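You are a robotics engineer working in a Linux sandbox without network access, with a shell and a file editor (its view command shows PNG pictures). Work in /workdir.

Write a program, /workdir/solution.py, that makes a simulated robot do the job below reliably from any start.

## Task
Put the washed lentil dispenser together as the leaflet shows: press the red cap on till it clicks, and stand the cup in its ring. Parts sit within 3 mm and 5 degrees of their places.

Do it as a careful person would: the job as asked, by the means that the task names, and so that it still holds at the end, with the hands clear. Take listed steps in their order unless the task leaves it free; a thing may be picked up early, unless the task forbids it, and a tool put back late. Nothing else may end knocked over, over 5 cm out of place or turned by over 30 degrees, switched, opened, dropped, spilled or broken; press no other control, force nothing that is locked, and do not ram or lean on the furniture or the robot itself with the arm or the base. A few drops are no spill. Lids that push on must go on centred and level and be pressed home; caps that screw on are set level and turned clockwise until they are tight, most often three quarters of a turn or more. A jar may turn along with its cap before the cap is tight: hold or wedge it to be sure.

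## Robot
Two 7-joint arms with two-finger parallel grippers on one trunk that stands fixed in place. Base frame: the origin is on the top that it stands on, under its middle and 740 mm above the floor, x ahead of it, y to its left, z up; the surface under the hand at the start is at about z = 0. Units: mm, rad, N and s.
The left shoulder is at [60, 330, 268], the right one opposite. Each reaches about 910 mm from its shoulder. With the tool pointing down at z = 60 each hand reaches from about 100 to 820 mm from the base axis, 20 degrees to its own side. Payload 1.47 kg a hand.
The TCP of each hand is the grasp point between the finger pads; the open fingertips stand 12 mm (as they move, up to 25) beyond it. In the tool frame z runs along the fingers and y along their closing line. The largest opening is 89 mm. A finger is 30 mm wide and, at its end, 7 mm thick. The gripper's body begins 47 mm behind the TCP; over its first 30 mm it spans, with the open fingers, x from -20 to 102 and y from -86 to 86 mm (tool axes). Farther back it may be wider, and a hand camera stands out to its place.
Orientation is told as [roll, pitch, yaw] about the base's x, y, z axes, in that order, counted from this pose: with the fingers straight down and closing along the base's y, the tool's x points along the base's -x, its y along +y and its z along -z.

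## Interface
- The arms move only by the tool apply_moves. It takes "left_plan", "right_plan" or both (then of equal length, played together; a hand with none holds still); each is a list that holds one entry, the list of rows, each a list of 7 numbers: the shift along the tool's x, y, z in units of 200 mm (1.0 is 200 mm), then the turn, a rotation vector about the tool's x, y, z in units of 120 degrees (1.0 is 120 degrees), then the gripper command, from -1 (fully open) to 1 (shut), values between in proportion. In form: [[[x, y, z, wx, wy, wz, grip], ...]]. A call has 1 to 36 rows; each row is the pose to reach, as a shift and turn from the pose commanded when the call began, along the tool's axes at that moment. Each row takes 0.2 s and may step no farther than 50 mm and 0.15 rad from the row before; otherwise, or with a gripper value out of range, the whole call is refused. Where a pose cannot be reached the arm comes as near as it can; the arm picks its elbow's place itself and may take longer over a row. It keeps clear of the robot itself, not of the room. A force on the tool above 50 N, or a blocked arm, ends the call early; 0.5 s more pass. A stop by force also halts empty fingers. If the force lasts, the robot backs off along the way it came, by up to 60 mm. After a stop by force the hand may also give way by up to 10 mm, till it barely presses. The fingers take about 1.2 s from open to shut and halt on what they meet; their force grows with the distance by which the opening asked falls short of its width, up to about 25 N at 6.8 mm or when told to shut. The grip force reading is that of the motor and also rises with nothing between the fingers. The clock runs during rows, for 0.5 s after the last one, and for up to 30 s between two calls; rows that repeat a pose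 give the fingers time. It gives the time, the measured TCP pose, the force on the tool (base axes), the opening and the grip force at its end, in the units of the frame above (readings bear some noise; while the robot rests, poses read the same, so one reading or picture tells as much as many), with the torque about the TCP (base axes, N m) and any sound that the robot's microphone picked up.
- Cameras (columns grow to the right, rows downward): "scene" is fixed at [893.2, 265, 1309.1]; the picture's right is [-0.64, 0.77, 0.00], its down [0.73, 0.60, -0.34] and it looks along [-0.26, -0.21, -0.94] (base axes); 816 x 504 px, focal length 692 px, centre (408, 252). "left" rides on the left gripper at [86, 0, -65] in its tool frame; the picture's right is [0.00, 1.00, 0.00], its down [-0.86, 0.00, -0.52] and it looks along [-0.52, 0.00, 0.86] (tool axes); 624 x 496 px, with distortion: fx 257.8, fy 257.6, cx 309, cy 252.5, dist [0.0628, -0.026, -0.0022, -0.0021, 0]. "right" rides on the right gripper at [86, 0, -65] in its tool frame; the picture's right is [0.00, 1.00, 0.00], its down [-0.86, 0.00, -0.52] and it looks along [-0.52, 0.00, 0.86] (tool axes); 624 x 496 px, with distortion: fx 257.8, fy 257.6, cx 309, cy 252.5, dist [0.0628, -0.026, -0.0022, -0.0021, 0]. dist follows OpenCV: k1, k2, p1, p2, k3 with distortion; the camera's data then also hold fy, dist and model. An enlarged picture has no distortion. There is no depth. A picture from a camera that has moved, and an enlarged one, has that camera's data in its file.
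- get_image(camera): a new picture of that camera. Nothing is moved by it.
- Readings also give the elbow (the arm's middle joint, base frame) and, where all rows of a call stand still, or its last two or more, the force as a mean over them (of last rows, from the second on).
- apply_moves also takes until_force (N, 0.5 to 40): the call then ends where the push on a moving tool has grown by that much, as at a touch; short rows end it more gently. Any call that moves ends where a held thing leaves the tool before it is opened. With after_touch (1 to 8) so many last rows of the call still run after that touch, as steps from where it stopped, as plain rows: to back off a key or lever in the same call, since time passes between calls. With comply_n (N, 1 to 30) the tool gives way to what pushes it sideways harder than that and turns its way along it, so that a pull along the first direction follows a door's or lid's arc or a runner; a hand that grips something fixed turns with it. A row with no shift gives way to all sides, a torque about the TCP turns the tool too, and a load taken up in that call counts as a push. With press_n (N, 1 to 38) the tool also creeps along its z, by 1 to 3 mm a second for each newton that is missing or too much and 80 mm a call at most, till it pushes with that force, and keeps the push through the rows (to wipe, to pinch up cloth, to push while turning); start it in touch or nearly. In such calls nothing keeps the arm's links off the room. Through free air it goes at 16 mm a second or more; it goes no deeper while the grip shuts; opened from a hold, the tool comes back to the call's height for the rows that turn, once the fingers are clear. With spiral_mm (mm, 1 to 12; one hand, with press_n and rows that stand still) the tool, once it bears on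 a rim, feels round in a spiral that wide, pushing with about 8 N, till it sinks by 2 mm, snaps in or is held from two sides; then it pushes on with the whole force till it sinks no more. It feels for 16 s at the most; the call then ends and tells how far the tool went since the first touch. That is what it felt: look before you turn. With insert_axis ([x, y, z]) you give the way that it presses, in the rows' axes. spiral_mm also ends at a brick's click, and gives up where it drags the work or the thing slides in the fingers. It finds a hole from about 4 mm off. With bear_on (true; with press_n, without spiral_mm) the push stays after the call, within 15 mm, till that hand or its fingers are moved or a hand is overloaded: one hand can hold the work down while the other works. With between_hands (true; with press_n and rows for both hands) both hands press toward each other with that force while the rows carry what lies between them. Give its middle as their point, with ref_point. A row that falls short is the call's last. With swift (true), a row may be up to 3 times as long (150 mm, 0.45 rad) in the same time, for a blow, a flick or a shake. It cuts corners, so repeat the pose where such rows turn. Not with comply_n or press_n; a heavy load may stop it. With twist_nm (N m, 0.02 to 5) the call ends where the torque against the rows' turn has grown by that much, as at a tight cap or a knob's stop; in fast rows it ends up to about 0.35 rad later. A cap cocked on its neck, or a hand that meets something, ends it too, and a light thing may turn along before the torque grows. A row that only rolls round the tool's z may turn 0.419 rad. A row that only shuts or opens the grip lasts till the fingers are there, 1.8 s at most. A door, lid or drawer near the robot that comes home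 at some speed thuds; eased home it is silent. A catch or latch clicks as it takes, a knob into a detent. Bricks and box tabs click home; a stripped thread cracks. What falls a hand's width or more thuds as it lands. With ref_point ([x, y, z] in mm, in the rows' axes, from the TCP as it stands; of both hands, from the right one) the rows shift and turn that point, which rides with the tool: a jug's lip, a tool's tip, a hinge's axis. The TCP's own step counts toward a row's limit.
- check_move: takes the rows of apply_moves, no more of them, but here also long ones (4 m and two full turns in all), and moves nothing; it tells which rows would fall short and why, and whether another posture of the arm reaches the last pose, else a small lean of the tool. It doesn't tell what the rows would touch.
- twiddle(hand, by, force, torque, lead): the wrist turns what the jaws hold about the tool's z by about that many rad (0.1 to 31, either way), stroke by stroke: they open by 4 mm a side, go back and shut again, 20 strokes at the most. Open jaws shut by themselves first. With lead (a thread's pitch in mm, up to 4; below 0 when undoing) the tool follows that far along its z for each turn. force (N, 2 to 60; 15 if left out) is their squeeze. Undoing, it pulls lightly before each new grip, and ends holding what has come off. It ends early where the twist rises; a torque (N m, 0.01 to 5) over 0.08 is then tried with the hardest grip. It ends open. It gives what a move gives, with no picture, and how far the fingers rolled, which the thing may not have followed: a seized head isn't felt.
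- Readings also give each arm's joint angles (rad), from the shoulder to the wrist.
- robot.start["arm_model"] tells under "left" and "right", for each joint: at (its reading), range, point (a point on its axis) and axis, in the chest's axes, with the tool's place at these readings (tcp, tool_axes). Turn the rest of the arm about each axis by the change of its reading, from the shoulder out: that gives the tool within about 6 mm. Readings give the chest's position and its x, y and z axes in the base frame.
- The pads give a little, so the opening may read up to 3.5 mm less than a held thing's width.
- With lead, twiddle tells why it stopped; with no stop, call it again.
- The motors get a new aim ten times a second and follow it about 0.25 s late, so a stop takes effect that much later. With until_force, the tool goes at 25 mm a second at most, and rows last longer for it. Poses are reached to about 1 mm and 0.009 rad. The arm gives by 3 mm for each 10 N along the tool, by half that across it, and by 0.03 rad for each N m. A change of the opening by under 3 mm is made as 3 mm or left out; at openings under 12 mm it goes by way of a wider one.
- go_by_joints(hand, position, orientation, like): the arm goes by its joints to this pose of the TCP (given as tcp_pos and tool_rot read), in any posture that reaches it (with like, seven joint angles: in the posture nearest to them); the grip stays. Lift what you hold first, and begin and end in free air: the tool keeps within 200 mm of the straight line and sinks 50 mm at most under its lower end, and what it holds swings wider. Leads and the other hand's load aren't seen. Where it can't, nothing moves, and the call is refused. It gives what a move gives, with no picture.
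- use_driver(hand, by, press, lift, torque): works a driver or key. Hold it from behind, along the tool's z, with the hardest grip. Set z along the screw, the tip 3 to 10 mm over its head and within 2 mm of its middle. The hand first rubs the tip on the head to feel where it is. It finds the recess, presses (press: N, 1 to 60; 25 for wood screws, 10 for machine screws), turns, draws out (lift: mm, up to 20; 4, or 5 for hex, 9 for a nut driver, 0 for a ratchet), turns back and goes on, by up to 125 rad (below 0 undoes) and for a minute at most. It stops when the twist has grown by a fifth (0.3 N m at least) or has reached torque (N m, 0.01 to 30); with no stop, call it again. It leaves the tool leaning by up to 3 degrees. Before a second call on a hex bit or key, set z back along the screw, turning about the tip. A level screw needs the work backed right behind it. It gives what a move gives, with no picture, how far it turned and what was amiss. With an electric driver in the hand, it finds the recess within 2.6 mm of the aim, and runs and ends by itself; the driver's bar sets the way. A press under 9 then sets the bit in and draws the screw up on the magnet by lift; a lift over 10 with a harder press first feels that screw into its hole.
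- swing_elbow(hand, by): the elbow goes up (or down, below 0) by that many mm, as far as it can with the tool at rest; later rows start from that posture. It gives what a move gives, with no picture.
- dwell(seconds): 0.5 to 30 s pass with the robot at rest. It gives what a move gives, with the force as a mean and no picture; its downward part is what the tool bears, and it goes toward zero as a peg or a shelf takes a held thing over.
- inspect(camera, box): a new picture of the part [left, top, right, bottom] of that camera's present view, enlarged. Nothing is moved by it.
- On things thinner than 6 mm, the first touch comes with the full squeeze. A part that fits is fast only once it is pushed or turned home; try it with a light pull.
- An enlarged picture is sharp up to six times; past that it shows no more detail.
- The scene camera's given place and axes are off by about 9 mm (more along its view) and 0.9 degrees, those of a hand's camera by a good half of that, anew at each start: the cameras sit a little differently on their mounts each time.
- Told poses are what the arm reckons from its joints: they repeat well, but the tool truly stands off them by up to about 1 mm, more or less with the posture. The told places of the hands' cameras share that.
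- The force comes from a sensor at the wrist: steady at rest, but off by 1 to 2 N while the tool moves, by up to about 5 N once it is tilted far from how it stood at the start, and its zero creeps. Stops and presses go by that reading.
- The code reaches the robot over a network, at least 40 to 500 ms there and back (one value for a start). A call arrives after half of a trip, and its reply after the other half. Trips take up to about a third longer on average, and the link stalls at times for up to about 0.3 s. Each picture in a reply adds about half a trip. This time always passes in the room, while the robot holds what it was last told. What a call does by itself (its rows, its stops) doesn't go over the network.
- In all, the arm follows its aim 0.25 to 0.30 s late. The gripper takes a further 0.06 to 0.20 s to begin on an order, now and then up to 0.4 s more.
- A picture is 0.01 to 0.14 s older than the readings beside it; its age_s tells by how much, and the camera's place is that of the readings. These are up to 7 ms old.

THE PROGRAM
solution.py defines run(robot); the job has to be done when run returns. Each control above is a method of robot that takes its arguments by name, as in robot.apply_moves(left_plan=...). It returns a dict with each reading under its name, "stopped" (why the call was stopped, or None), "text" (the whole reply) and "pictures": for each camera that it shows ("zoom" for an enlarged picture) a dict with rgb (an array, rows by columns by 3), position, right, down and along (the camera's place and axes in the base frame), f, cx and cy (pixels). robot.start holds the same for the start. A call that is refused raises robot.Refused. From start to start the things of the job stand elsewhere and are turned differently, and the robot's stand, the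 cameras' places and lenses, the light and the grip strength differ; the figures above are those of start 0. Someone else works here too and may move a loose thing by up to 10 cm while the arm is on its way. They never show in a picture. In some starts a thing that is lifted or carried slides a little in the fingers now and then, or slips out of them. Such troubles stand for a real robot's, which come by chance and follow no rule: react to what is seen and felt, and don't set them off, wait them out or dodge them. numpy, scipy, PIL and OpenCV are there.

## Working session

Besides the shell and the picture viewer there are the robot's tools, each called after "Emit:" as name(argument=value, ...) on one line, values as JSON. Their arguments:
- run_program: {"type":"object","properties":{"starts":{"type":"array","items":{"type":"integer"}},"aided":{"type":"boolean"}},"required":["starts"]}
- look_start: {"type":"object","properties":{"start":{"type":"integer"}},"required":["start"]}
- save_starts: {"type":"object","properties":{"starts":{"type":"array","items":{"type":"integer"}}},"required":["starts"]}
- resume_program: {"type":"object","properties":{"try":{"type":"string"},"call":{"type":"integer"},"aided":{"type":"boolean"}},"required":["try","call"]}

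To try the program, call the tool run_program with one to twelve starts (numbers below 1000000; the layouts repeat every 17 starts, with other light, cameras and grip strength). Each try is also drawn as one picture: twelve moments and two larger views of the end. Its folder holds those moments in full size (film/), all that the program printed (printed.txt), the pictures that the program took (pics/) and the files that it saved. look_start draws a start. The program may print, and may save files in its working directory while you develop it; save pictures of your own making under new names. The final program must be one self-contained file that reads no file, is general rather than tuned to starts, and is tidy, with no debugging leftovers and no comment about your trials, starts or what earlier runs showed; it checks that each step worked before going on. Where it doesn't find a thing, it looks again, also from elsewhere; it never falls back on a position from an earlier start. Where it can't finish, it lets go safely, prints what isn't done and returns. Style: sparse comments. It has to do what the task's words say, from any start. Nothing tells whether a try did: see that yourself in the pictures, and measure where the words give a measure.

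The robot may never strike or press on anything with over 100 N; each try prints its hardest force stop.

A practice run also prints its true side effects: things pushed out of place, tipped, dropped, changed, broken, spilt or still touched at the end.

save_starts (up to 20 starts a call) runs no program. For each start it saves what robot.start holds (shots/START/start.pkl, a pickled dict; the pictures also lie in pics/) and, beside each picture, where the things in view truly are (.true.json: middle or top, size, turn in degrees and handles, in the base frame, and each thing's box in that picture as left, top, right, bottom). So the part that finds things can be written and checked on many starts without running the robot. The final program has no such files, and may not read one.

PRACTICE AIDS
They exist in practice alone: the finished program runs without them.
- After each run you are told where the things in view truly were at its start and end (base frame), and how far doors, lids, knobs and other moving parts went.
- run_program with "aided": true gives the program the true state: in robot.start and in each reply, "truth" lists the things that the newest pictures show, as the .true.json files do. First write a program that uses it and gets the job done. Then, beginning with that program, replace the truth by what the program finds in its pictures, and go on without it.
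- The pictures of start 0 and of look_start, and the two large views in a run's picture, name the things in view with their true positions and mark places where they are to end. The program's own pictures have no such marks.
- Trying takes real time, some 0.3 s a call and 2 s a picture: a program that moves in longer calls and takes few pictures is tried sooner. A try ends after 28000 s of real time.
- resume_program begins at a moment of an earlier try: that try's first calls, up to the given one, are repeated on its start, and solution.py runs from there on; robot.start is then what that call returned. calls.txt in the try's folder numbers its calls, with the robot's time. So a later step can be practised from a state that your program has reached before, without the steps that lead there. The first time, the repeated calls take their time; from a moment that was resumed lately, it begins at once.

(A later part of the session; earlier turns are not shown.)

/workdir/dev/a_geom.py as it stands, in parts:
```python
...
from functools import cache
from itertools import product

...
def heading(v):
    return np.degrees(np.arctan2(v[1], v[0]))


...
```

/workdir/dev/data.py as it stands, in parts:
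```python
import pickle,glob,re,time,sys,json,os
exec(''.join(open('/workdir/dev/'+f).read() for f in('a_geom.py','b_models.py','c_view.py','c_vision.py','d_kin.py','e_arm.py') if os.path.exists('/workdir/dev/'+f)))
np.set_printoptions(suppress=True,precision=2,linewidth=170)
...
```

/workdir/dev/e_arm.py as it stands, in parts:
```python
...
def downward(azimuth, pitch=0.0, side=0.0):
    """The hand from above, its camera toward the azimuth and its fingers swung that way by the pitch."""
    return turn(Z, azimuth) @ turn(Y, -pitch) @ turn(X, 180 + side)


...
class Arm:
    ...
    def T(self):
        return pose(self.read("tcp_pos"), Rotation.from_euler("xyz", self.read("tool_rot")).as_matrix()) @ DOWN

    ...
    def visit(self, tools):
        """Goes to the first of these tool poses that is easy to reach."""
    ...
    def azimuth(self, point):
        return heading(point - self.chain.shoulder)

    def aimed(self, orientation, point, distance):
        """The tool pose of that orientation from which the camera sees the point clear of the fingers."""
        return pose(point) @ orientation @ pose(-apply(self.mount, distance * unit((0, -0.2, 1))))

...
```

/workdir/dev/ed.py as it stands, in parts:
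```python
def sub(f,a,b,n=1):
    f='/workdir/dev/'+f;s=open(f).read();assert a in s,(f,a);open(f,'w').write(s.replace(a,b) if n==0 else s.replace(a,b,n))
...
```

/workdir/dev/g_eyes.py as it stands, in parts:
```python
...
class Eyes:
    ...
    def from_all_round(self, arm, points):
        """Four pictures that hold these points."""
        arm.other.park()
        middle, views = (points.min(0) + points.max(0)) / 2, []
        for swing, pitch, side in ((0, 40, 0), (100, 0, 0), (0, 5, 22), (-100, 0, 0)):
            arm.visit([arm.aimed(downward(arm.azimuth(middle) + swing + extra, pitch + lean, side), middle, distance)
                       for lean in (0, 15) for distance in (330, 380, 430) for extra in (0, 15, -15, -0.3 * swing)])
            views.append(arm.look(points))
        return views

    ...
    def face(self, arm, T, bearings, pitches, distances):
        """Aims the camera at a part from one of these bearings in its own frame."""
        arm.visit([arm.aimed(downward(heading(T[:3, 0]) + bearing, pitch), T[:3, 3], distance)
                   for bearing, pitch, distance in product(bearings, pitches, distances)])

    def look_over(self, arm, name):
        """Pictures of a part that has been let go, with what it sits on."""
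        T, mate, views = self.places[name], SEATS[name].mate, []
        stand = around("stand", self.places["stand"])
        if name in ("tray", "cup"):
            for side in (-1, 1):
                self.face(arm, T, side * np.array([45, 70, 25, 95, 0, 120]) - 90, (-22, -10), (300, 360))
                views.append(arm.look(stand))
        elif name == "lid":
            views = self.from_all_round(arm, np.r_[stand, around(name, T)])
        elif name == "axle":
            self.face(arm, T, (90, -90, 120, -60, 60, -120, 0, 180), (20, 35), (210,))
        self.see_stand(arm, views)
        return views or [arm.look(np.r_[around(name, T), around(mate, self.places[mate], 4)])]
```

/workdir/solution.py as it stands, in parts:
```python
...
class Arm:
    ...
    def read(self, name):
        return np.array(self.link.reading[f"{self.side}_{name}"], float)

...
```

```bash
cd /workdir/dev; cat e_arm.py f_plan.py
```

```text
class World:
    """Where things are believed to be."""

    def __init__(self):
        self.places = {"room": np.eye(4), "unseen": np.eye(4)}
        self.fitted = []

    def put(self, name, T):
        """Notes a thing's place; the fitted parts go with the stand."""
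        for part in self.fitted if name == "stand" else ():
            self.places[part] = T @ inv(self.places[name]) @ self.places[part]
        self.places[name] = T

    def room(self, balls, skip=(), enough=50.0):
        """Least distance between each set of balls and the things, as far as it is less than enough."""
        flat = balls.reshape(-1, 4)
        room = np.minimum(flat[:, 2] - flat[:, 3], enough)
        for name, T in self.places.items():
            if name not in skip:
                shape, local = SHAPES[name], apply(inv(T), flat[:, :3])
                close = norm(local - local.clip(shape.low, shape.high)) - flat[:, 3] < room
                room[close] = np.minimum(room[close], shape.distance(local[close]) - flat[close, 3])
        return room.reshape(balls.shape[:-1]).min(-1)

    def covers(self, T):
        """The things that may hide something at this place."""
        return {name: place for name, place in self.places.items()
                if name in ("stand", *SEATS) and norm((place - T)[:2, 3]) < 100 + SHAPES[name].radius}


# ---------------------------------------------------------------- arms

TRAVEL_ROOM = 22.0
JOINT_WEIGHTS = np.array([1.0, 1.0, 0.7, 0.7, 0.5, 0.5, 0.25])


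def downward(azimuth, pitch=0.0, side=0.0):
    """The hand from above, its camera toward the azimuth and its fingers swung that way by the pitch."""
    return turn(Z, azimuth) @ turn(Y, -pitch) @ turn(X, 180 + side)


class Link:
    """Passes calls to the robot and keeps its latest readings."""

    def __init__(self, robot):
        self.robot, self.reading, self.last = robot, dict(robot.start), None
        self.clicked = False

    def call(self, control, **arguments):
        try:
            reply = getattr(self.robot, control)(**arguments)
        except self.robot.Refused as refusal:
            raise Setback(f"{control} was refused: {refusal}")
        self.reading.update(reply)
        self.last = control
        self.clicked |= any(sound in reply["text"].partition("heard:")[2] for sound in ("snap", "click"))
        return reply


class Arm:
    def __init__(self, link, world, side):
        start = link.reading
        self.link, self.world, self.side, self.other = link, world, side, None
        chest = pose(start["chest position"], rot(rotvec(np.array(start["chest axes"]).T)))
        self.chain = Chain(start["arm_model"][side], chest)
        self.lens = {key: value for key, value in start["pictures"][side].items() if key != "rgb"}
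        self.size = np.array(start["pictures"][side]["rgb"].shape[1::-1])
        self.mount = inv(self.T) @ camera_pose(self.lens)
        self.correction = np.eye(4)
        self.opening = OPEN
        self.held, self.pinch, self.hold, self.settled_hold, self.clarity = None, None, None, None, 0.0
        self.way_out, self.rest = [], np.zeros(3)
        self.outward = np.sign(self.chain.shoulder[1])
        homes = self.chain.postures((pose(self.chain.shoulder + (290, 10 * self.outward, 130)) @ downward(0))[None])[0]
        self.home = homes[self.strain(homes).argmin()]
        self.parked = self.balls(self.home)

    def read(self, name):
        return np.array(self.link.reading[f"{self.side}_{name}"], float)

    @property
    def T(self):
        return pose(self.read("tcp_pos"), Rotation.from_euler("xyz", self.read("tool_rot")).as_matrix()) @ DOWN

    @property
    def q(self):
        return self.read("joint angles")

    @property
    def gap(self):
        return float(self.read("finger_gap"))

    @property
    def force(self):
        return self.read("wrist_force")

    @property
    def grip_now(self):
        return self.pinch._replace(T=inv(self.hold))

    def hand(self):
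        balls = hand_balls(self.gap)
        return balls if self.held is None else np.r_[balls, load_balls(self.held, self.hold)]

    def balls(self, q=None):
        q = self.q if q is None else q
        base = [(*self.chain.shoulder[:2], z, 80) for z in (70, 170, 270)]
        return np.r_[carried(self.chain.forward(q)[0], self.hand()), self.chain.link_balls(q), base]

    def room(self, q):
        """Least distance of the arm, hand and load from everything else, for each posture."""
        hand = carried(self.chain.forward(q)[0], self.hand())
        whole = np.concatenate([hand, self.chain.link_balls(q)], -2)
        return np.min([self.world.room(whole), ball_room(whole, self.other.balls()),
                       ball_room(hand, self.balls()[-3:])], axis=0)

    def strain(self, q):
        """A cost for awkward postures and for those in which the shoulder brushes the leaflet."""
        others = set(SHAPES) - {"leaflet" if "leaflet" in self.world.places else "unseen"}
        room = self.world.room(self.chain.shoulder_balls(q), others, 10)
        return self.chain.strain(q) + 0.16 * (10 - room) + 7 * ramp(room, 6, 2)

    def route(self, goal, margin=TRAVEL_ROOM):
        """Postures that lead to the goal through free space, found on a lazily checked roadmap."""
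        ends = np.array([self.q, goal])
        tools, slack = self.chain.forward(ends)[0], np.minimum(self.room(ends) - 2, margin)
        raised = [self.chain.follow(ends, at(z=rise) @ tools, 6, 200.0)[0] for rise in (50, 110, 190)]
        known = np.concatenate([ends, *raised])
        spread = RNG.dirichlet(np.full(8, 0.3), 150) @ known + RNG.normal(0, 0.3, (150, 7)) - 0.2 * np.eye(7)[1]
        nodes = np.r_[known[2:], spread]
        nodes = np.r_[ends, nodes[(self.chain.margin(nodes) > 0.1) & (self.room(nodes) > margin + 5)]]
        lengths = norm((nodes[:, None] - nodes) * JOINT_WEIGHTS) + 0.2
        checked = set()
        while len(checked) < 500:
            before = dijkstra(lengths, indices=1, return_predecessors=True)[1]
            if before[0] < 0:
                break
            path = [0]
            while path[-1] != 1:
                path.append(before[path[-1]])
            for a, b in zip(path, path[1:]):
                if (a, b) not in checked:
                    checked |= {(a, b), (b, a)}
                    qs = np.linspace(nodes[a], nodes[b], 2 + int(lengths[a, b] / 0.03))
                    needed = (slack + 60 * norm((qs[:, None] - ends) * JOINT_WEIGHTS)).min(1)
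                    if (self.room(qs) < np.minimum(needed, margin)).any():
                        lengths[a, b] = lengths[b, a] = 0
                        break
            else:
                return nodes[path]
        if margin > 12:
            return self.route(goal, margin - 4)
        raise NoWay(f"no free way for the {self.side} arm")

    def travel(self, goal):
        route = self.route(goal)
        for a, b in zip(route, route[1:]):
            legs = int(np.ceil((np.abs(b - a) / (0.7, 0.7, 0.9, 0.9, 1.2, 1.2, 2.8)).max()))
            for q in np.linspace(a, b, legs + 1)[1:]:
                T = self.chain.forward(q)[0] @ DOWN
                angles = Rotation.from_matrix(T[:3, :3]).as_euler("xyz")
                try:
                    stopped = self.link.call("go_by_joints", hand=self.side, position=T[:3, 3].tolist(),
                                             orientation=angles.tolist(), like=q.tolist())["stopped"]
                except Setback:
                    stopped = self.play(self.chain.forward(np.linspace(self.q, q, 37)[1:])[0])
                if stopped:
                    raise Setback(f"the {self.side} arm was stopped: {stopped}")

    def visit(self, tools):
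        """Goes to the first of these tool poses that is easy to reach."""
        tools = np.array(tools)
        q, miss = self.chain.follow(self.chain.postures(tools), tools[:, None])
        room = self.room(q)
        cost = 0.3 * np.arange(len(tools))[:, None] + 0.3 * norm((q - self.q) * JOINT_WEIGHTS) + self.strain(q)
        cost = np.where((miss < 1) & (room > TRAVEL_ROOM), cost + 20 / room.clip(1, 60), np.inf).ravel()
        if cost.min() == np.inf:
            raise NoWay(f"the {self.side} arm cannot get there")
        self.travel(q.reshape(-1, 7)[cost.argmin()])

    def park(self):
        if np.abs(self.q - self.home).max() > 0.2:
            self.travel(self.home)

    def azimuth(self, point):
        return heading(point - self.chain.shoulder)

    def aimed(self, orientation, point, distance):
        """The tool pose of that orientation from which the camera sees the point clear of the fingers."""
        return pose(point) @ orientation @ pose(-apply(self.mount, distance * unit((0, -0.2, 1))))

    def look(self, points):
        """An enlarged picture that holds these points."""
        if self.link.last not in ("dwell", "inspect"):
            self.link.call("dwell", seconds=0.5)
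        local = apply(inv(self.T @ self.mount @ self.correction), points)
        flat = np.clip(local[:, :2] / np.maximum(local[:, 2:], 1), -1.3, 1.3)
        squares = (flat ** 2).sum(1, keepdims=True)
        k1, k2 = self.lens.get("dist", (0, 0))[:2]
        pixels = self.lens["f"] * flat * (1 + k1 * squares + k2 * squares ** 2) + (self.lens["cx"], self.lens["cy"])
        low, high = np.clip(pixels.min(0), 0, self.size), np.clip(pixels.max(0), 0, self.size)
        half = np.clip(((high - low) / self.size).max(), 1 / 7, 0.95) * self.size / 2
        middle = np.clip((low + high) / 2, half, self.size - half)
        reply = self.link.call("inspect", camera=self.side, box=[*map(float, middle - half), *map(float, middle + half)])
        return View(reply["pictures"]["zoom"], self.correction, carried(self.T, jaw_balls(self.gap)))

    def assess(self, paths, hands, skip):
        """A cost and the postures for each path of straight tool moves; the cost is infinite where it can't be done."""
        costs, postures = np.full(len(paths), np.inf), np.zeros((*paths.shape[:2], 7))
        live = np.flatnonzero((paths[:, :, 2, 2] < -0.25).all(1)
                              & (norm(apply(paths, -150 * Z) - self.chain.shoulder) < 790).all(1))
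        if not len(live):
            return costs, postures
        dense = np.concatenate(np.linspace(paths[live, :-1], paths[live, 1:], 6), axis=1)
        room = self.world.room(carried(dense, hands[live, None]), [*skip, "unseen"], 10).min(1)
        live, room = live[room > 0.6], room[room > 0.6]
        if not len(live):
            return costs, postures
        q, track, cost = self.chain.postures(paths[live, 0]), [], 0
        for k in range(paths.shape[1]):
            q, miss = self.chain.follow(q, paths[live, k, None], 4)
            links = self.chain.link_balls(q)
            free = np.minimum(self.world.room(links, ["unseen"]), ball_room(links, self.other.parked))
            swing = np.abs(q - track[-1]).max(-1) if track else 0 * miss
            possible = (miss < 0.3) & (free > 10) & (swing < 0.9)
            cost = np.maximum(cost, np.where(possible, self.strain(q) + 10 / free.clip(1, 50), np.inf))
            track.append(q)
        costs[live] = cost.min(1) + 1.5 / room.clip(1, 10) + 1.5 * (1 + paths[live, 0, 2, 2])
        postures[live] = np.stack(track, 2)[np.arange(len(live)), cost.argmin(1)]
        return costs, postures

    def rows(self, poses):
        grip = 1 - 2 * self.opening / OPEN
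        local = inv(self.T) @ np.array(poses)
        turns = rotvec(local[:, :3, :3]) / np.radians(120)
        return [np.c_[local[:, :3, 3] / 200, turns, np.full(len(local), grip)].tolist()]

    def play(self, poses, **options):
        return self.link.call("apply_moves", **{f"{self.side}_plan": self.rows(poses)}, **options)["stopped"]

    def nudge(self, shifts, **options):
        """Rows that count from the pose last commanded, so that a push is kept."""
        self.play([pose(shift) @ self.T for shift in shifts], **options)

    def move(self, goal, step=30.0, **options):
        """A straight move; tells why it stopped, if it did."""
        while True:
            poses = between(self.T, goal, step)
            stopped = self.play(poses[:36], **options)
            if stopped or len(poses) <= 36:
                return stopped

    def glide(self, goal, step=30.0, **options):
        stopped = self.move(goal, step, **options)
        if stopped or not near(self.T, goal, 5, 2):
            raise Setback(f"the {self.side} hand fell short: {stopped}")

    def settle(self, goal):
        for _ in range(3):
            if not near(self.T, goal, 3, 2):
                self.glide(goal, 5, until_force=7)
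            elif not near(self.T, goal, 0.3, 0.2):
                self.glide(goal)

    def relax(self):
        """Gives way until the hand bears no more than it did in free air."""
        for _ in range(3):
            if norm(self.force - self.rest) > 1.6:
                self.nudge([0.35 * (self.force - self.rest)] * 2)

    def grip(self, opening):
        if opening != self.opening:
            self.opening = opening
            self.play([self.T])

    def rise(self):
        """Goes straight up until there is room to travel."""
        for _ in range(4):
            goal = at(z=35) @ self.T
            if self.room(self.q[None])[0] > TRAVEL_ROOM or self.chain.follow(self.q, goal, 4)[1] > 1:
                return
            self.move(goal)


# ---------------------------------------------------------------- choosing grips and ways

Way = namedtuple("Way", "cost arm grip tools postures part offsets")
LIFT = at(z=140)


def cheapest(ways):
    return min(ways, key=lambda way: way.cost, default=None)


def used(ways, arm, count=None):
    """The grips in this arm's ways, the cheapest first; of too many, the best few and a random choice of the rest."""
    grips = list({id(way.grip): way.grip for way in sorted(ways, key=lambda way: way.cost) if way.arm is arm}.values())
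    return grips[:3] + [grips[k] for k in 3 + RNG.permutation(len(grips[3:]))[:count]]


def followed(firsts, seconds):
    """Those of the first ways after which one of the second can follow in the same grip, at the cost of both."""
    costs = {(way.arm, id(way.grip)): way.cost for way in sorted(seconds, key=lambda way: -way.cost)}
    return [way._replace(cost=way.cost + costs[way.arm, id(way.grip)])
            for way in firsts if (way.arm, id(way.grip)) in costs]


def aloft(T):
    return at(z=max(0, 175 - T[2, 3])) @ T


def rate(arm, options, skip, margins=(0, 0)):
    """The possible ones among ways that have no postures yet."""
    widths = {(way.grip.opening, way.grip.width + 1) for way in options}
    hands = {pair: np.r_[hand_balls(pair[0], *margins), finger_balls(pair[1])] for pair in widths}
    ways = []
    for first in range(0, len(options), 200):
        batch = options[first:first + 200]
        costs, postures = arm.assess(np.array([way.tools for way in batch]),
                                     np.array([hands[way.grip.opening, way.grip.width + 1] for way in batch]), skip)
        ways += [way._replace(cost=way.cost + cost, postures=q)
                 for way, cost, q in zip(batch, costs, postures) if cost < np.inf]
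    return ways


def ways_to_take(arm, name, places, grips):
    """Ways to come down on the part at each of these places and lift it; backward, they set it down."""
    options = []
    for T, grip, S in product(places, grips, SEATS[name].turns):
        G = T @ S @ grip.T
        if G[2, 2] < -0.25:
            tools = [aloft(G @ BACK_OFF), G @ BACK_OFF, G, LIFT @ G]
            options.append(Way(grip.cost, arm, grip, tools, None, T @ S, None))
    return rate(arm, options, [name])


def ways_to_fit(arm, name, seat, grips, finger_margin):
    """Ways to bring the part to its seat and draw the hand back."""
    ways, loose = [], [other for other in SEATS if other not in arm.world.fitted and other != name]
    for offsets in WAYS_IN[name]:
        stops = np.array([seat @ pose(offset) for offset in dict.fromkeys([*offsets, (*offsets[-1][:2], 0), (0, 0, 0)])])
        swept = load_balls(name, np.concatenate(np.linspace(stops[:-1], stops[1:], 6)))
        if arm.world.room(swept, set(SHAPES) - {"leaflet", *loose}).min() > 4:
            options = []
            for grip, S in product(grips, [TIPPED] if name == "tray" else SEATS[name].turns):
                G = stops @ S @ grip.T
                if G[0, 2, 2] < -0.25:
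                    tools = [*G, G[-1] @ BACK_OFF, aloft(G[-1] @ BACK_OFF)]
                    options.append(Way(len(offsets) - 2, arm, grip, tools, None, S, offsets))
            ways += rate(arm, options, [name], (3, finger_margin))
    return ways


def finger_on(face, orientation):
    """The tool pose of that orientation whose shut fingertips touch the middle of a face that looks along +x."""
    corners = np.array(list(product((-14, 14), (-6.5, 6.5), [fingertip(0) - 1])))
    depth = apply(orientation, corners)[:, 0]
    touching = corners[depth < depth.min() + 2].mean(0)
    return face @ at(apply(orientation, touching)[0] - depth.min() + 1, 0, 0) @ orientation @ pose(-touching)


def ways_to_push(arm, face):
    """Ways to set the shut fingers on a face."""
    options, shut = [], Grip(None, 0, 0, 0, False)
    for lean, side, roll in product((12, 25, 40, 55), range(-60, 61, 20), range(0, 360, 90)):
        orientation = turn(X, side) @ turn(Y, lean) @ downward(roll)
        tools = [finger_on(face @ at(*offset), orientation) for offset in ((30, 0, 55), (18, 0, 0), (0, 0, 0))]
        options.append(Way(0.3 * (roll == 180), arm, shut, tools, None, orientation, None))
    return rate(arm, options, ["axle", "cap"])


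def with_backing(way, backings):
    """The cheapest backing way that keeps clear of this way's arm, and the cost of the two."""
    def body(one, k):
        return np.r_[carried(one.tools[k], hand_balls(one.grip.opening)), one.arm.chain.link_balls(one.postures[k])]

    if not backings:
        return np.inf, None
    own = np.concatenate([body(way, k) for k in (1, 2)])
    room = ball_room(np.array([np.r_[body(backing, 0), body(backing, 2)] for backing in backings]), own)
    costs = np.where(room > 6, np.array([backing.cost for backing in backings]) + 25 / room.clip(1, 40), np.inf)
    crossing = 4 * ramp((backings[0].tools[2] - way.tools[2])[1, 3] * way.arm.outward, 30, 80)
    return way.cost + costs.min() + crossing, backings[costs.argmin()]


def free_places(world, name, count, attitude=None):
    """Level places, on a board or on the bare table, where the part could be set down with room round it."""
    if attitude is None:
        attitude = {"wheel": turn(X, 45), "axle": turn(Y, -13.5)}.get(name, LEVEL)
    attitude = pose(R=attitude[:3, :3]) @ pose(-SHAPES[name].centre)
    attitude = at(z=-apply(attitude, SHAPES[name].corners)[:, 2].min()) @ attitude
    outline = apply(attitude, spread_points(name)) * (1, 1, 0)
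    foot, shadow = outline + 6 * unit(outline) + 4 * Z, np.insert(np.r_[outline + 22 * Z, outline / 2 + 22 * Z], 3, 0, axis=1)
    boards, places = [board for board in world.places if "board" in board], []
    for _ in range(3000):
        T = at(RNG.uniform(350, 610), RNG.uniform(-480, 380)) @ turn(Z, RNG.uniform(0, 360))
        raised = np.zeros(len(foot))
        for board in boards:
            raised += SHAPES[board].distance(apply(inv(world.places[board]) @ T, foot)) < 0
        if raised.min() == raised.max() and world.room(carried(T, shadow), [name, "unseen", *boards]) > 18:
            places.append(at(z=9 * raised[0]) @ T @ attitude)
            if len(places) == count:
                break
    return places
```

```bash
cd /workdir/dev; cat t_plan4.py t_plan3.py x_log.py lg ed.py build.py
```

```text
from t_plan3 import *
for st in map(int,sys.argv[2:]):
    j,tr=job_of(st);out=[];t=time.time()
    for n in SEATS:
        if n in sys.argv[1].split(','):
            fits=j.fits(n);b=cheapest(fits)
            if b: out.append('%s %d fit %.1f%s%s %s'%(n,len(fits),b.cost,b.arm.side[0],' blind'*int(b.grip.blind),b.offsets[0][:2]))
            else: out.append(n+' NO FIT')
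        j.places[n]=j.seat(n);j.fitted.append(n)
        if n in('tray','cup') and n in sys.argv[1].split(',') and b:
            arm=b.arm;fk=j.link.robot;bs=[]
            fk.set(arm.other.side,arm.other.home);fk.set(arm.side,b.postures[-1]);j.link.reading.update(fk.r);fk.r['text']='';fk.r[arm.side+'_finger_gap']=22;j.link.reading.update(fk.r);fk.r['stopped']=None
            T=j.places[n]
            for side in(-1,1):
                try:
                    j.eyes.face(arm,T,side*np.array([45,70,25,95,0,120])-90,(-22,-10),(300,360))
                    e=apply(inv(T),(arm.T@arm.mount)[:3,3]);bs.append('%d/%d'%((heading(e)+270)%360-180,e[2]+T[2,3]))
                except Setback as e: bs.append('NONE')
            out.append(' '.join(bs));fk.r[arm.side+'_finger_gap']=88.8;fk.set(arm.side,arm.home);j.link.reading.update(fk.r)
    print(st,'yaw',tr['dispenser stand']['yaw'],' | '.join(out),'%.0fs'%(time.time()-t),flush=True)
from t_plan import *
S.log=lambda *a:None
def job_of(st):
    f=Fake(st);j=Job(f);tr=truth_of(st)
    for n in NAMES:
        if NAMES[n] in tr: j.places[n]=true_pose(n,tr)
    for n in('wheel','axle','cap'): j.places[n+' rest']=j.places[n]
    return j,tr
if __name__=='__main__':
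  only=sys.argv[1].split(',')
  for st in map(int,sys.argv[2:]):
    j,tr=job_of(st);out=[];t=time.time()
    for n in SEATS:
        if n in only or only==['all']:
            try:
                p=j.plan(n);fits=j.fits(n)
                out.append('%s %.1f%s%s fit %.1f %s'%(n,p.cost,p.take.arm.side[0],' VIA' if p.down else '',cheapest(fits).cost,sorted({w.offsets[0][:2] for w in fits}) if n in('tray','cup') else ''))
            except Setback as e: out.append(str(e).upper())
        j.places[n]=j.seat(n);j.fitted.append(n)
    print(st,'yaw',tr['dispenser stand']['yaw'],' | '.join(out),'%.0fs'%(time.time()-t),flush=True)


# ======== development logging
import pickle, time, traceback, os, sys
np.set_printoptions(suppress=True,precision=1,linewidth=170)
NAMES={'stand':'dispenser stand','tray':'drip tray','housing':'wheel housing','wheel':'paddle wheel','axle':'knob axle','cap':'axle cap','hopper':'lentil hopper','sieve':'stone sieve','lid':'hopper lid','cup':'portion cup','leaflet':'dispenser leaflet','left board':'wheel board','right board':'hopper board','basket':'clothes basket'}
_L=dict(n=0,pic=0,truth={},clock=0,t0=time.process_time(),job=None)
_f=open('log.txt','w');_sees=open('sees.pkl','wb');_matches=open('matches.pkl','wb')
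def log(*a): _print('%d'%_L['n'],*a,file=_f,flush=True)
_print=print
def say(*a): log('PRINT',*a);_print(_L['n'],len(_L['job'].fitted),*[str(x)[:90] for x in a])
def _v(v): return ','.join('%g'%(round(float(x),1)+0) for x in v)
def _d(A,B):
    d=difference(A,B);return '%s|%s'%(_v(d[:3]),_v(np.degrees(d[3:])))
_call=Link.call
def call(self,control,**k):
    try: r=_call(self,control,**k)
    except Setback as e: log('REFUSED',e);raise
    _L['n']+=1;_L['clock']=r.get('clock',_L['clock'])
    for t in r.get('truth',[]) or []: _L['truth'][t['name']]=t
    if control=='apply_moves':
        o={a:b for a,b in k.items() if 'plan' not in a}
        for s in('left','right'):
            if s+'_plan' in k and (o or r['stopped'] or not np.any(np.abs(np.array(k[s+'_plan'][0])[:,:6])>1e-6)) and len(k)-len(o)==1:
                log('  move',s,len(k[s+'_plan'][0]),o,'->',_v(r[s+'_tcp_pos']),'F',_v(r[s+'_wrist_force']),'gap',r[s+'_finger_gap'],r['stopped'] or '')
    if 'heard' in r['text']: log('  HEARD',r['text'].partition('heard')[2][:60].replace('\n',' '))
    if r['stopped'] and 'as much as was asked' not in r['stopped']: log('  STOP',control,r['stopped'])
    return r
Link.call=call
_look=Arm.look
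def look(self,points):
    v=_look(self,points);v.n=_L['n'];v.pic=self.link.reading['pictures']['zoom'];return v
Arm.look=look
def _truth(n,T):
    t=_L['truth'].get(NAMES[n])
    if not t or T is None: return ''
    return 'err %s y %.1f/%d t %.1f/%d'%(_v(apply(T,SHAPES[n].centre)-t['centre']),heading(T[:3,0]),t['yaw'],angle(T[:3,2],Z),t['tilt'])
def _overlay(v,n,T,tag):
    if not hasattr(v,'im'): v.im=np.ascontiguousarray((v.rgb[...,::-1]*255).astype(np.uint8))
    P,D,ok=SHAPES[n].outline(apply(inv(T),v.eye));P=apply(T,P)
    for u in v.project(P[ok&v.shows(P)]): cv2.circle(v.im,tuple(int(q) for q in u*8),8,(255,0,255) if tag else (0,255,255),-1,cv2.LINE_AA,3)
    cv2.imwrite('o%04d.jpg'%v.n,v.im,[cv2.IMWRITE_JPEG_QUALITY,85])
_fit=fit
def fit(name,guess,views,covers,*a):
    m=_fit(name,guess,views,covers,*a)
    if sys._getframe(1).f_code.co_name=='match' and len(a)>2 and a[0][0]==5: _L['slides']=_L.get('slides',[])+['%.2f'%m.quality]
    elif sys._getframe(1).f_code.co_name=='match':
        j=_L['job'];held=any(x.held==name for x in j.arms)
        log('see',name,'held' if held else '','q %.2f seen %.2f'%(m.quality,m.seen),'d',_d(guess,m.T),_truth(name,m.T))
        [_overlay(v,name,m.T,held) for v in views];v=views[-1]
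        pickle.dump(dict(n=v.n,name=name,T=m.T,q=m.quality,held=held,covers=covers,told=v.told,cam=v.T,f=v.f,mid=v.middle,hand=v.hand,truth=_L['truth'].get(NAMES[name]),fitted=list(j.fitted)),_sees);_sees.flush()
    return m
_bm=best_match
def best_match(name,spot,views,covers,upset=False):
    m=_bm(name,spot,views,covers,upset)
    pickle.dump(dict(n=[v.n for v in views],name=name,spot=spot,upset=upset,T=m.T,q=m.quality,covers=covers,cams=[(v.T,v.f,v.middle,v.hand) for v in views],truth=_L['truth'].get(NAMES[name])),_matches);_matches.flush()
    log('match',name,spot,'upset' if upset else '',len(views),'q %.2f seen %.2f'%(m.quality,m.seen),_truth(name,m.T));return m
def _wrap(cls,name,show):
    f=getattr(cls,name)
    def g(self,*a,**k):
        try: r=f(self,*a,**k)
        except Setback as e: log(name,'SETBACK',e);raise
        show(self,r,*a);return r
    setattr(cls,name,g)
def _way(w): return w and '%s cost %.1f grip %s z %s lean %.0f'%(w.arm.side,w.cost,w.grip.T[:3,3],w.grip.T[:3,2],angle(w.tools[1][:3,2],-Z))
_wrap(Eyes,'calibrate',lambda s,r,arm:log('calibrated',arm.side,_d(np.eye(4),arm.correction),_truth('stand',s.places['stand'])))
_wrap(Job,'plan',lambda s,r,name:log('NO PLAN',name) if not r else log('PLAN',name,'%.1f'%r[0],_way(r[1]),'DOWN',r[2] and r[2].part[:3,3]))
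def _held(s,r,arm,*a):
    if _L.get('slides'): log('slides',*_L.pop('slides'),'->',_truth(arm.held,arm.T@arm.hold))
_wrap(Eyes,'see_held',_held)
def _save(s,r,*a):
    j=_L['job'];pickle.dump(dict(places=dict(j.places),fitted=list(j.fitted),cor=[x.correction for x in j.arms],open=[x.opening for x in j.arms],held=[(x.held,x.hold,x.held and tuple(x.pinch)) for x in j.arms]),open('state%04d.pkl'%_L['n'],'wb'));log('STATE',j.fitted,a)
_wrap(Eyes,'survey',_save);_wrap(Job,'confirm',lambda s,r,arm,n:_save(s,r,n))
_init=Job.__init__
def init(self,robot):
    if robot.start['clock']>1:
        robot.start['pictures']={s:robot.get_image(camera=s)['pictures'][s] for s in('left','right')}
    _init(self,robot);_L['job']=self
    if os.path.exists('/workdir/dev/resume.pkl') and robot.start['clock']>1:
        d=pickle.load(open('/workdir/dev/resume.pkl','rb'));self.places.update(d['places']);self.fitted+=d['fitted']
        for x,c,o,h in zip(self.arms,d['cor'],d['open'],d['held']): x.correction,x.opening=c,o;x.held,x.hold,x.pinch=h[0],h[1],h[0] and Grip(*h[2])
        self.eyes.survey=lambda:None
Job.__init__=init
_run=run
def run(robot):
    globals()['print']=say
    try: _run(robot)
    except Exception: log(traceback.format_exc());_print(traceback.format_exc().strip().split('\n')[-1][-200:])
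    try:
        tr=_L['truth'];t=tr[NAMES['stand']];P={'stand':pose(t['centre'])@turn(Z,t['yaw'])@pose(-SHAPES['stand'].centre)};out=[]
        for n in SEATS:
            P[n]=P[SEATS[n].mate]@SEATS[n].T;out.append('%s %s'%(n,_v(apply(inv(P[n]),np.array(tr[NAMES[n]]['centre']))-SHAPES[n].centre+(0,0,.7))))
        log('TRUE',*out)
    except Exception: pass
    log('END');_print('calls',_L['n'],'clock',_L['clock'],'cpu %.0f'%(time.process_time()-_L['t0']))
#!/bin/bash
# lg RUN FROM TO [pattern]
awk -v a=$2 -v b=$3 '$1+0>=a && $1+0<=b' /workdir/runs/$1/log.txt | grep -E "${4:-.}" | grep -v '^[0-9]* match' | cut -c1-${W:-150}
def sub(f,a,b,n=1):
    f='/workdir/dev/'+f;s=open(f).read();assert a in s,(f,a);open(f,'w').write(s.replace(a,b) if n==0 else s.replace(a,b,n))
def block(f,start,end,new):
    "replace from start up to (not including) end"
    f='/workdir/dev/'+f;s=open(f).read();i=s.index(start);j=s.index(end,i+1) if end else len(s);open(f,'w').write(s[:i]+new+s[j:])
import sys,os
D='/workdir/dev/'
mods=['a_geom','b_models','c_view','c_vision','d_kin','d_grips','e_arm','f_plan','g_eyes','g_job']+sys.argv[1:]
open('/workdir/solution.py','w').write(''.join(open(D+m+'.py').read() for m in mods if os.path.exists(D+m+'.py')))
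```

```bash
cd /workdir/dev; cat a_geom.py | head -40; cat > _e.py <<'E'
from ed import *
sub('g_eyes.py','''        """Aims the camera at a part from one of these bearings in its own frame."""
        arm.visit([arm.aimed(downward(heading(T[:3, 0]) + bearing, pitch), T[:3, 3], distance)
                   for bearing, pitch, distance in product(bearings, pitches, distances)])
''','''        """Aims the camera at a part from one of these bearings in its own frame, if the arm can."""
        with suppress(NoWay):
            arm.visit([arm.aimed(downward(heading(T[:3, 0]) + bearing, pitch), T[:3, 3], distance)
                       for bearing, pitch, distance in product(bearings, pitches, distances)])
''')
sub('g_eyes.py','''(-22, -10), (300, 360))''','''(-22, -10, 2), (300, 370))''')
sub('g_eyes.py','''            arm.visit([arm.aimed(downward(arm.azimuth(middle) + swing + extra, pitch + lean, side), middle, distance)
                       for lean in (0, 15) for distance in (330, 380, 430) for extra in (0, 15, -15, -0.3 * swing)])
''','''            with suppress(NoWay):
                arm.visit([arm.aimed(downward(arm.azimuth(middle) + swing + extra, pitch + lean, side), middle, distance)
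                           for lean in (0, 15) for distance in (330, 380, 430) for extra in (0, 15, -15, -0.3 * swing)])
''')
sub('a_geom.py','from itertools','from contextlib import suppress\nfrom itertools')
sub('t_plan4.py','(-22,-10),(300,360)','(-22,-10,2),(300,370)')
E
python _e.py; python build.py; export OMP_NUM_THREADS=1 OPENBLAS_NUM_THREADS=1; nproc; for s in "0 1 2 3 4" "5 6 7 8" "9 10 11 12" "13 14 15 16"; do python t_plan4.py tray,cup $s & done; wait
```

```text
"""Assembles the lentil dispenser: parts are found by matching edge models to hand-camera pictures."""
from collections import Counter, namedtuple
from functools import cache
from itertools import product

import cv2
import numpy as np
from scipy.ndimage import median_filter
from scipy.optimize import least_squares
from scipy.sparse.csgraph import dijkstra
from scipy.spatial import ConvexHull
from scipy.spatial.transform import Rotation

# ---------------------------------------------------------------- geometry

X, Y, Z = np.eye(3)
DOWN = np.diag([-1.0, 1.0, -1.0, 1.0])
RNG = np.random.default_rng(1)


class Setback(Exception):
    """A step did not go as planned."""


class Fumbled(Setback):
    """The part in the hand has to be set down and taken anew."""


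class NoWay(Fumbled):
    """An arm cannot go where it is wanted."""


class Missing(Setback):
    """A thing is not where it was thought to be."""

    def __init__(self, name, how="is not where it should be"):
        super().__init__(f"the {name} {how}")
        self.name = name


1
13 yaw -160.0 tray 14 fit 1.4l (-90, -25) | -45/238 44/238 | cup 27 fit 1.6l (-75, -35) | -45/294 24/294 20s
0 yaw 115.0 tray 86 fit 0.4l (0, -95) | -45/274 44/238 | cup 14 fit 1.6l (75, -35) | 0/242 44/294 23s
5 yaw 87.0 tray 64 fit 0.5l (0, -95) | -45/274 44/237 | cup 4 fit 2.7l blind (75, -35) | -95/241 44/294 23s
9 yaw 97.0 tray 84 fit 0.4r (0, -95) | -44/238 45/238 | cup 16 fit 1.7r (-75, -35) | -44/294 70/242 23s
14 yaw 60.0 tray 77 fit 0.4r (0, -95) | -45/238 44/275 | cup 14 fit 1.6r (-75, -35) | -45/294 0/242 23s
6 yaw -138.0 tray 20 fit 1.1r (0, -95) | -45/238 44/335 | cup 22 fit 1.6r (-90, 0) | -45/294 94/242 21s
10 yaw 19.0 tray 160 fit 0.4r (0, -95) | -45/238 44/238 | cup 59 fit 1.5r (-90, 0) | -45/294 24/294 23s
1 yaw -31.0 tray 150 fit 0.4l (0, -95) | -44/238 45/238 | cup 62 fit 1.6l (90, 0) | -69/242 70/242 31s
7 yaw -143.0 tray 72 fit 1.2r (0, -95) | -45/238 44/238 | cup 74 fit 1.6r (90, 0) | -25/294 44/294 23s
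15 yaw -8.0 tray 117 fit 1.4l (90, -25) | -44/238 45/238 | cup 86 fit 1.6r (90, 0) | -44/294 45/294 25s
11 yaw -144.0 tray 112 fit 0.4r (0, -95) | -45/238 44/238 | cup 62 fit 1.6r (90, 0) | -45/294 24/294 26s
2 yaw 48.0 tray 112 fit 0.4r (0, -95) | -45/238 44/238 | cup 51 fit 1.6r (-75, -35) | -45/294 69/242 25s
8 yaw 42.0 tray 80 fit 0.4r (0, -95) | -45/238 44/300 | cup 22 fit 1.6r (-90, 0) | -45/294 0/242 23s
16 yaw -158.0 tray 114 fit 0.4r (0, -95) | -45/275 44/238 | cup 74 fit 1.6r (90, 0) | -95/339 24/294 24s
12 yaw 57.0 tray 64 fit 0.5r (0, -95) | -44/238 45/274 | cup 14 fit 1.6r (-75, -35) | -44/294 0/242 20s
3 yaw -180.0 tray 70 fit 1.1l (0, -95) | -44/238 45/290 | cup 78 fit 1.5l (75, -35) | -44/294 45/294 17s
4 yaw 66.0 tray 28 fit 0.8r (0, -95) | -45/237 44/274 | cup 2 fit 2.8r blind (-90, 0) | -45/294 0/339 10s
```

```bash
cd /workdir/dev; rm -f resume.pkl; python build.py x_log; python -c "import ast;ast.parse(open('/workdir/solution.py').read())"
```

```text
(no output)
```

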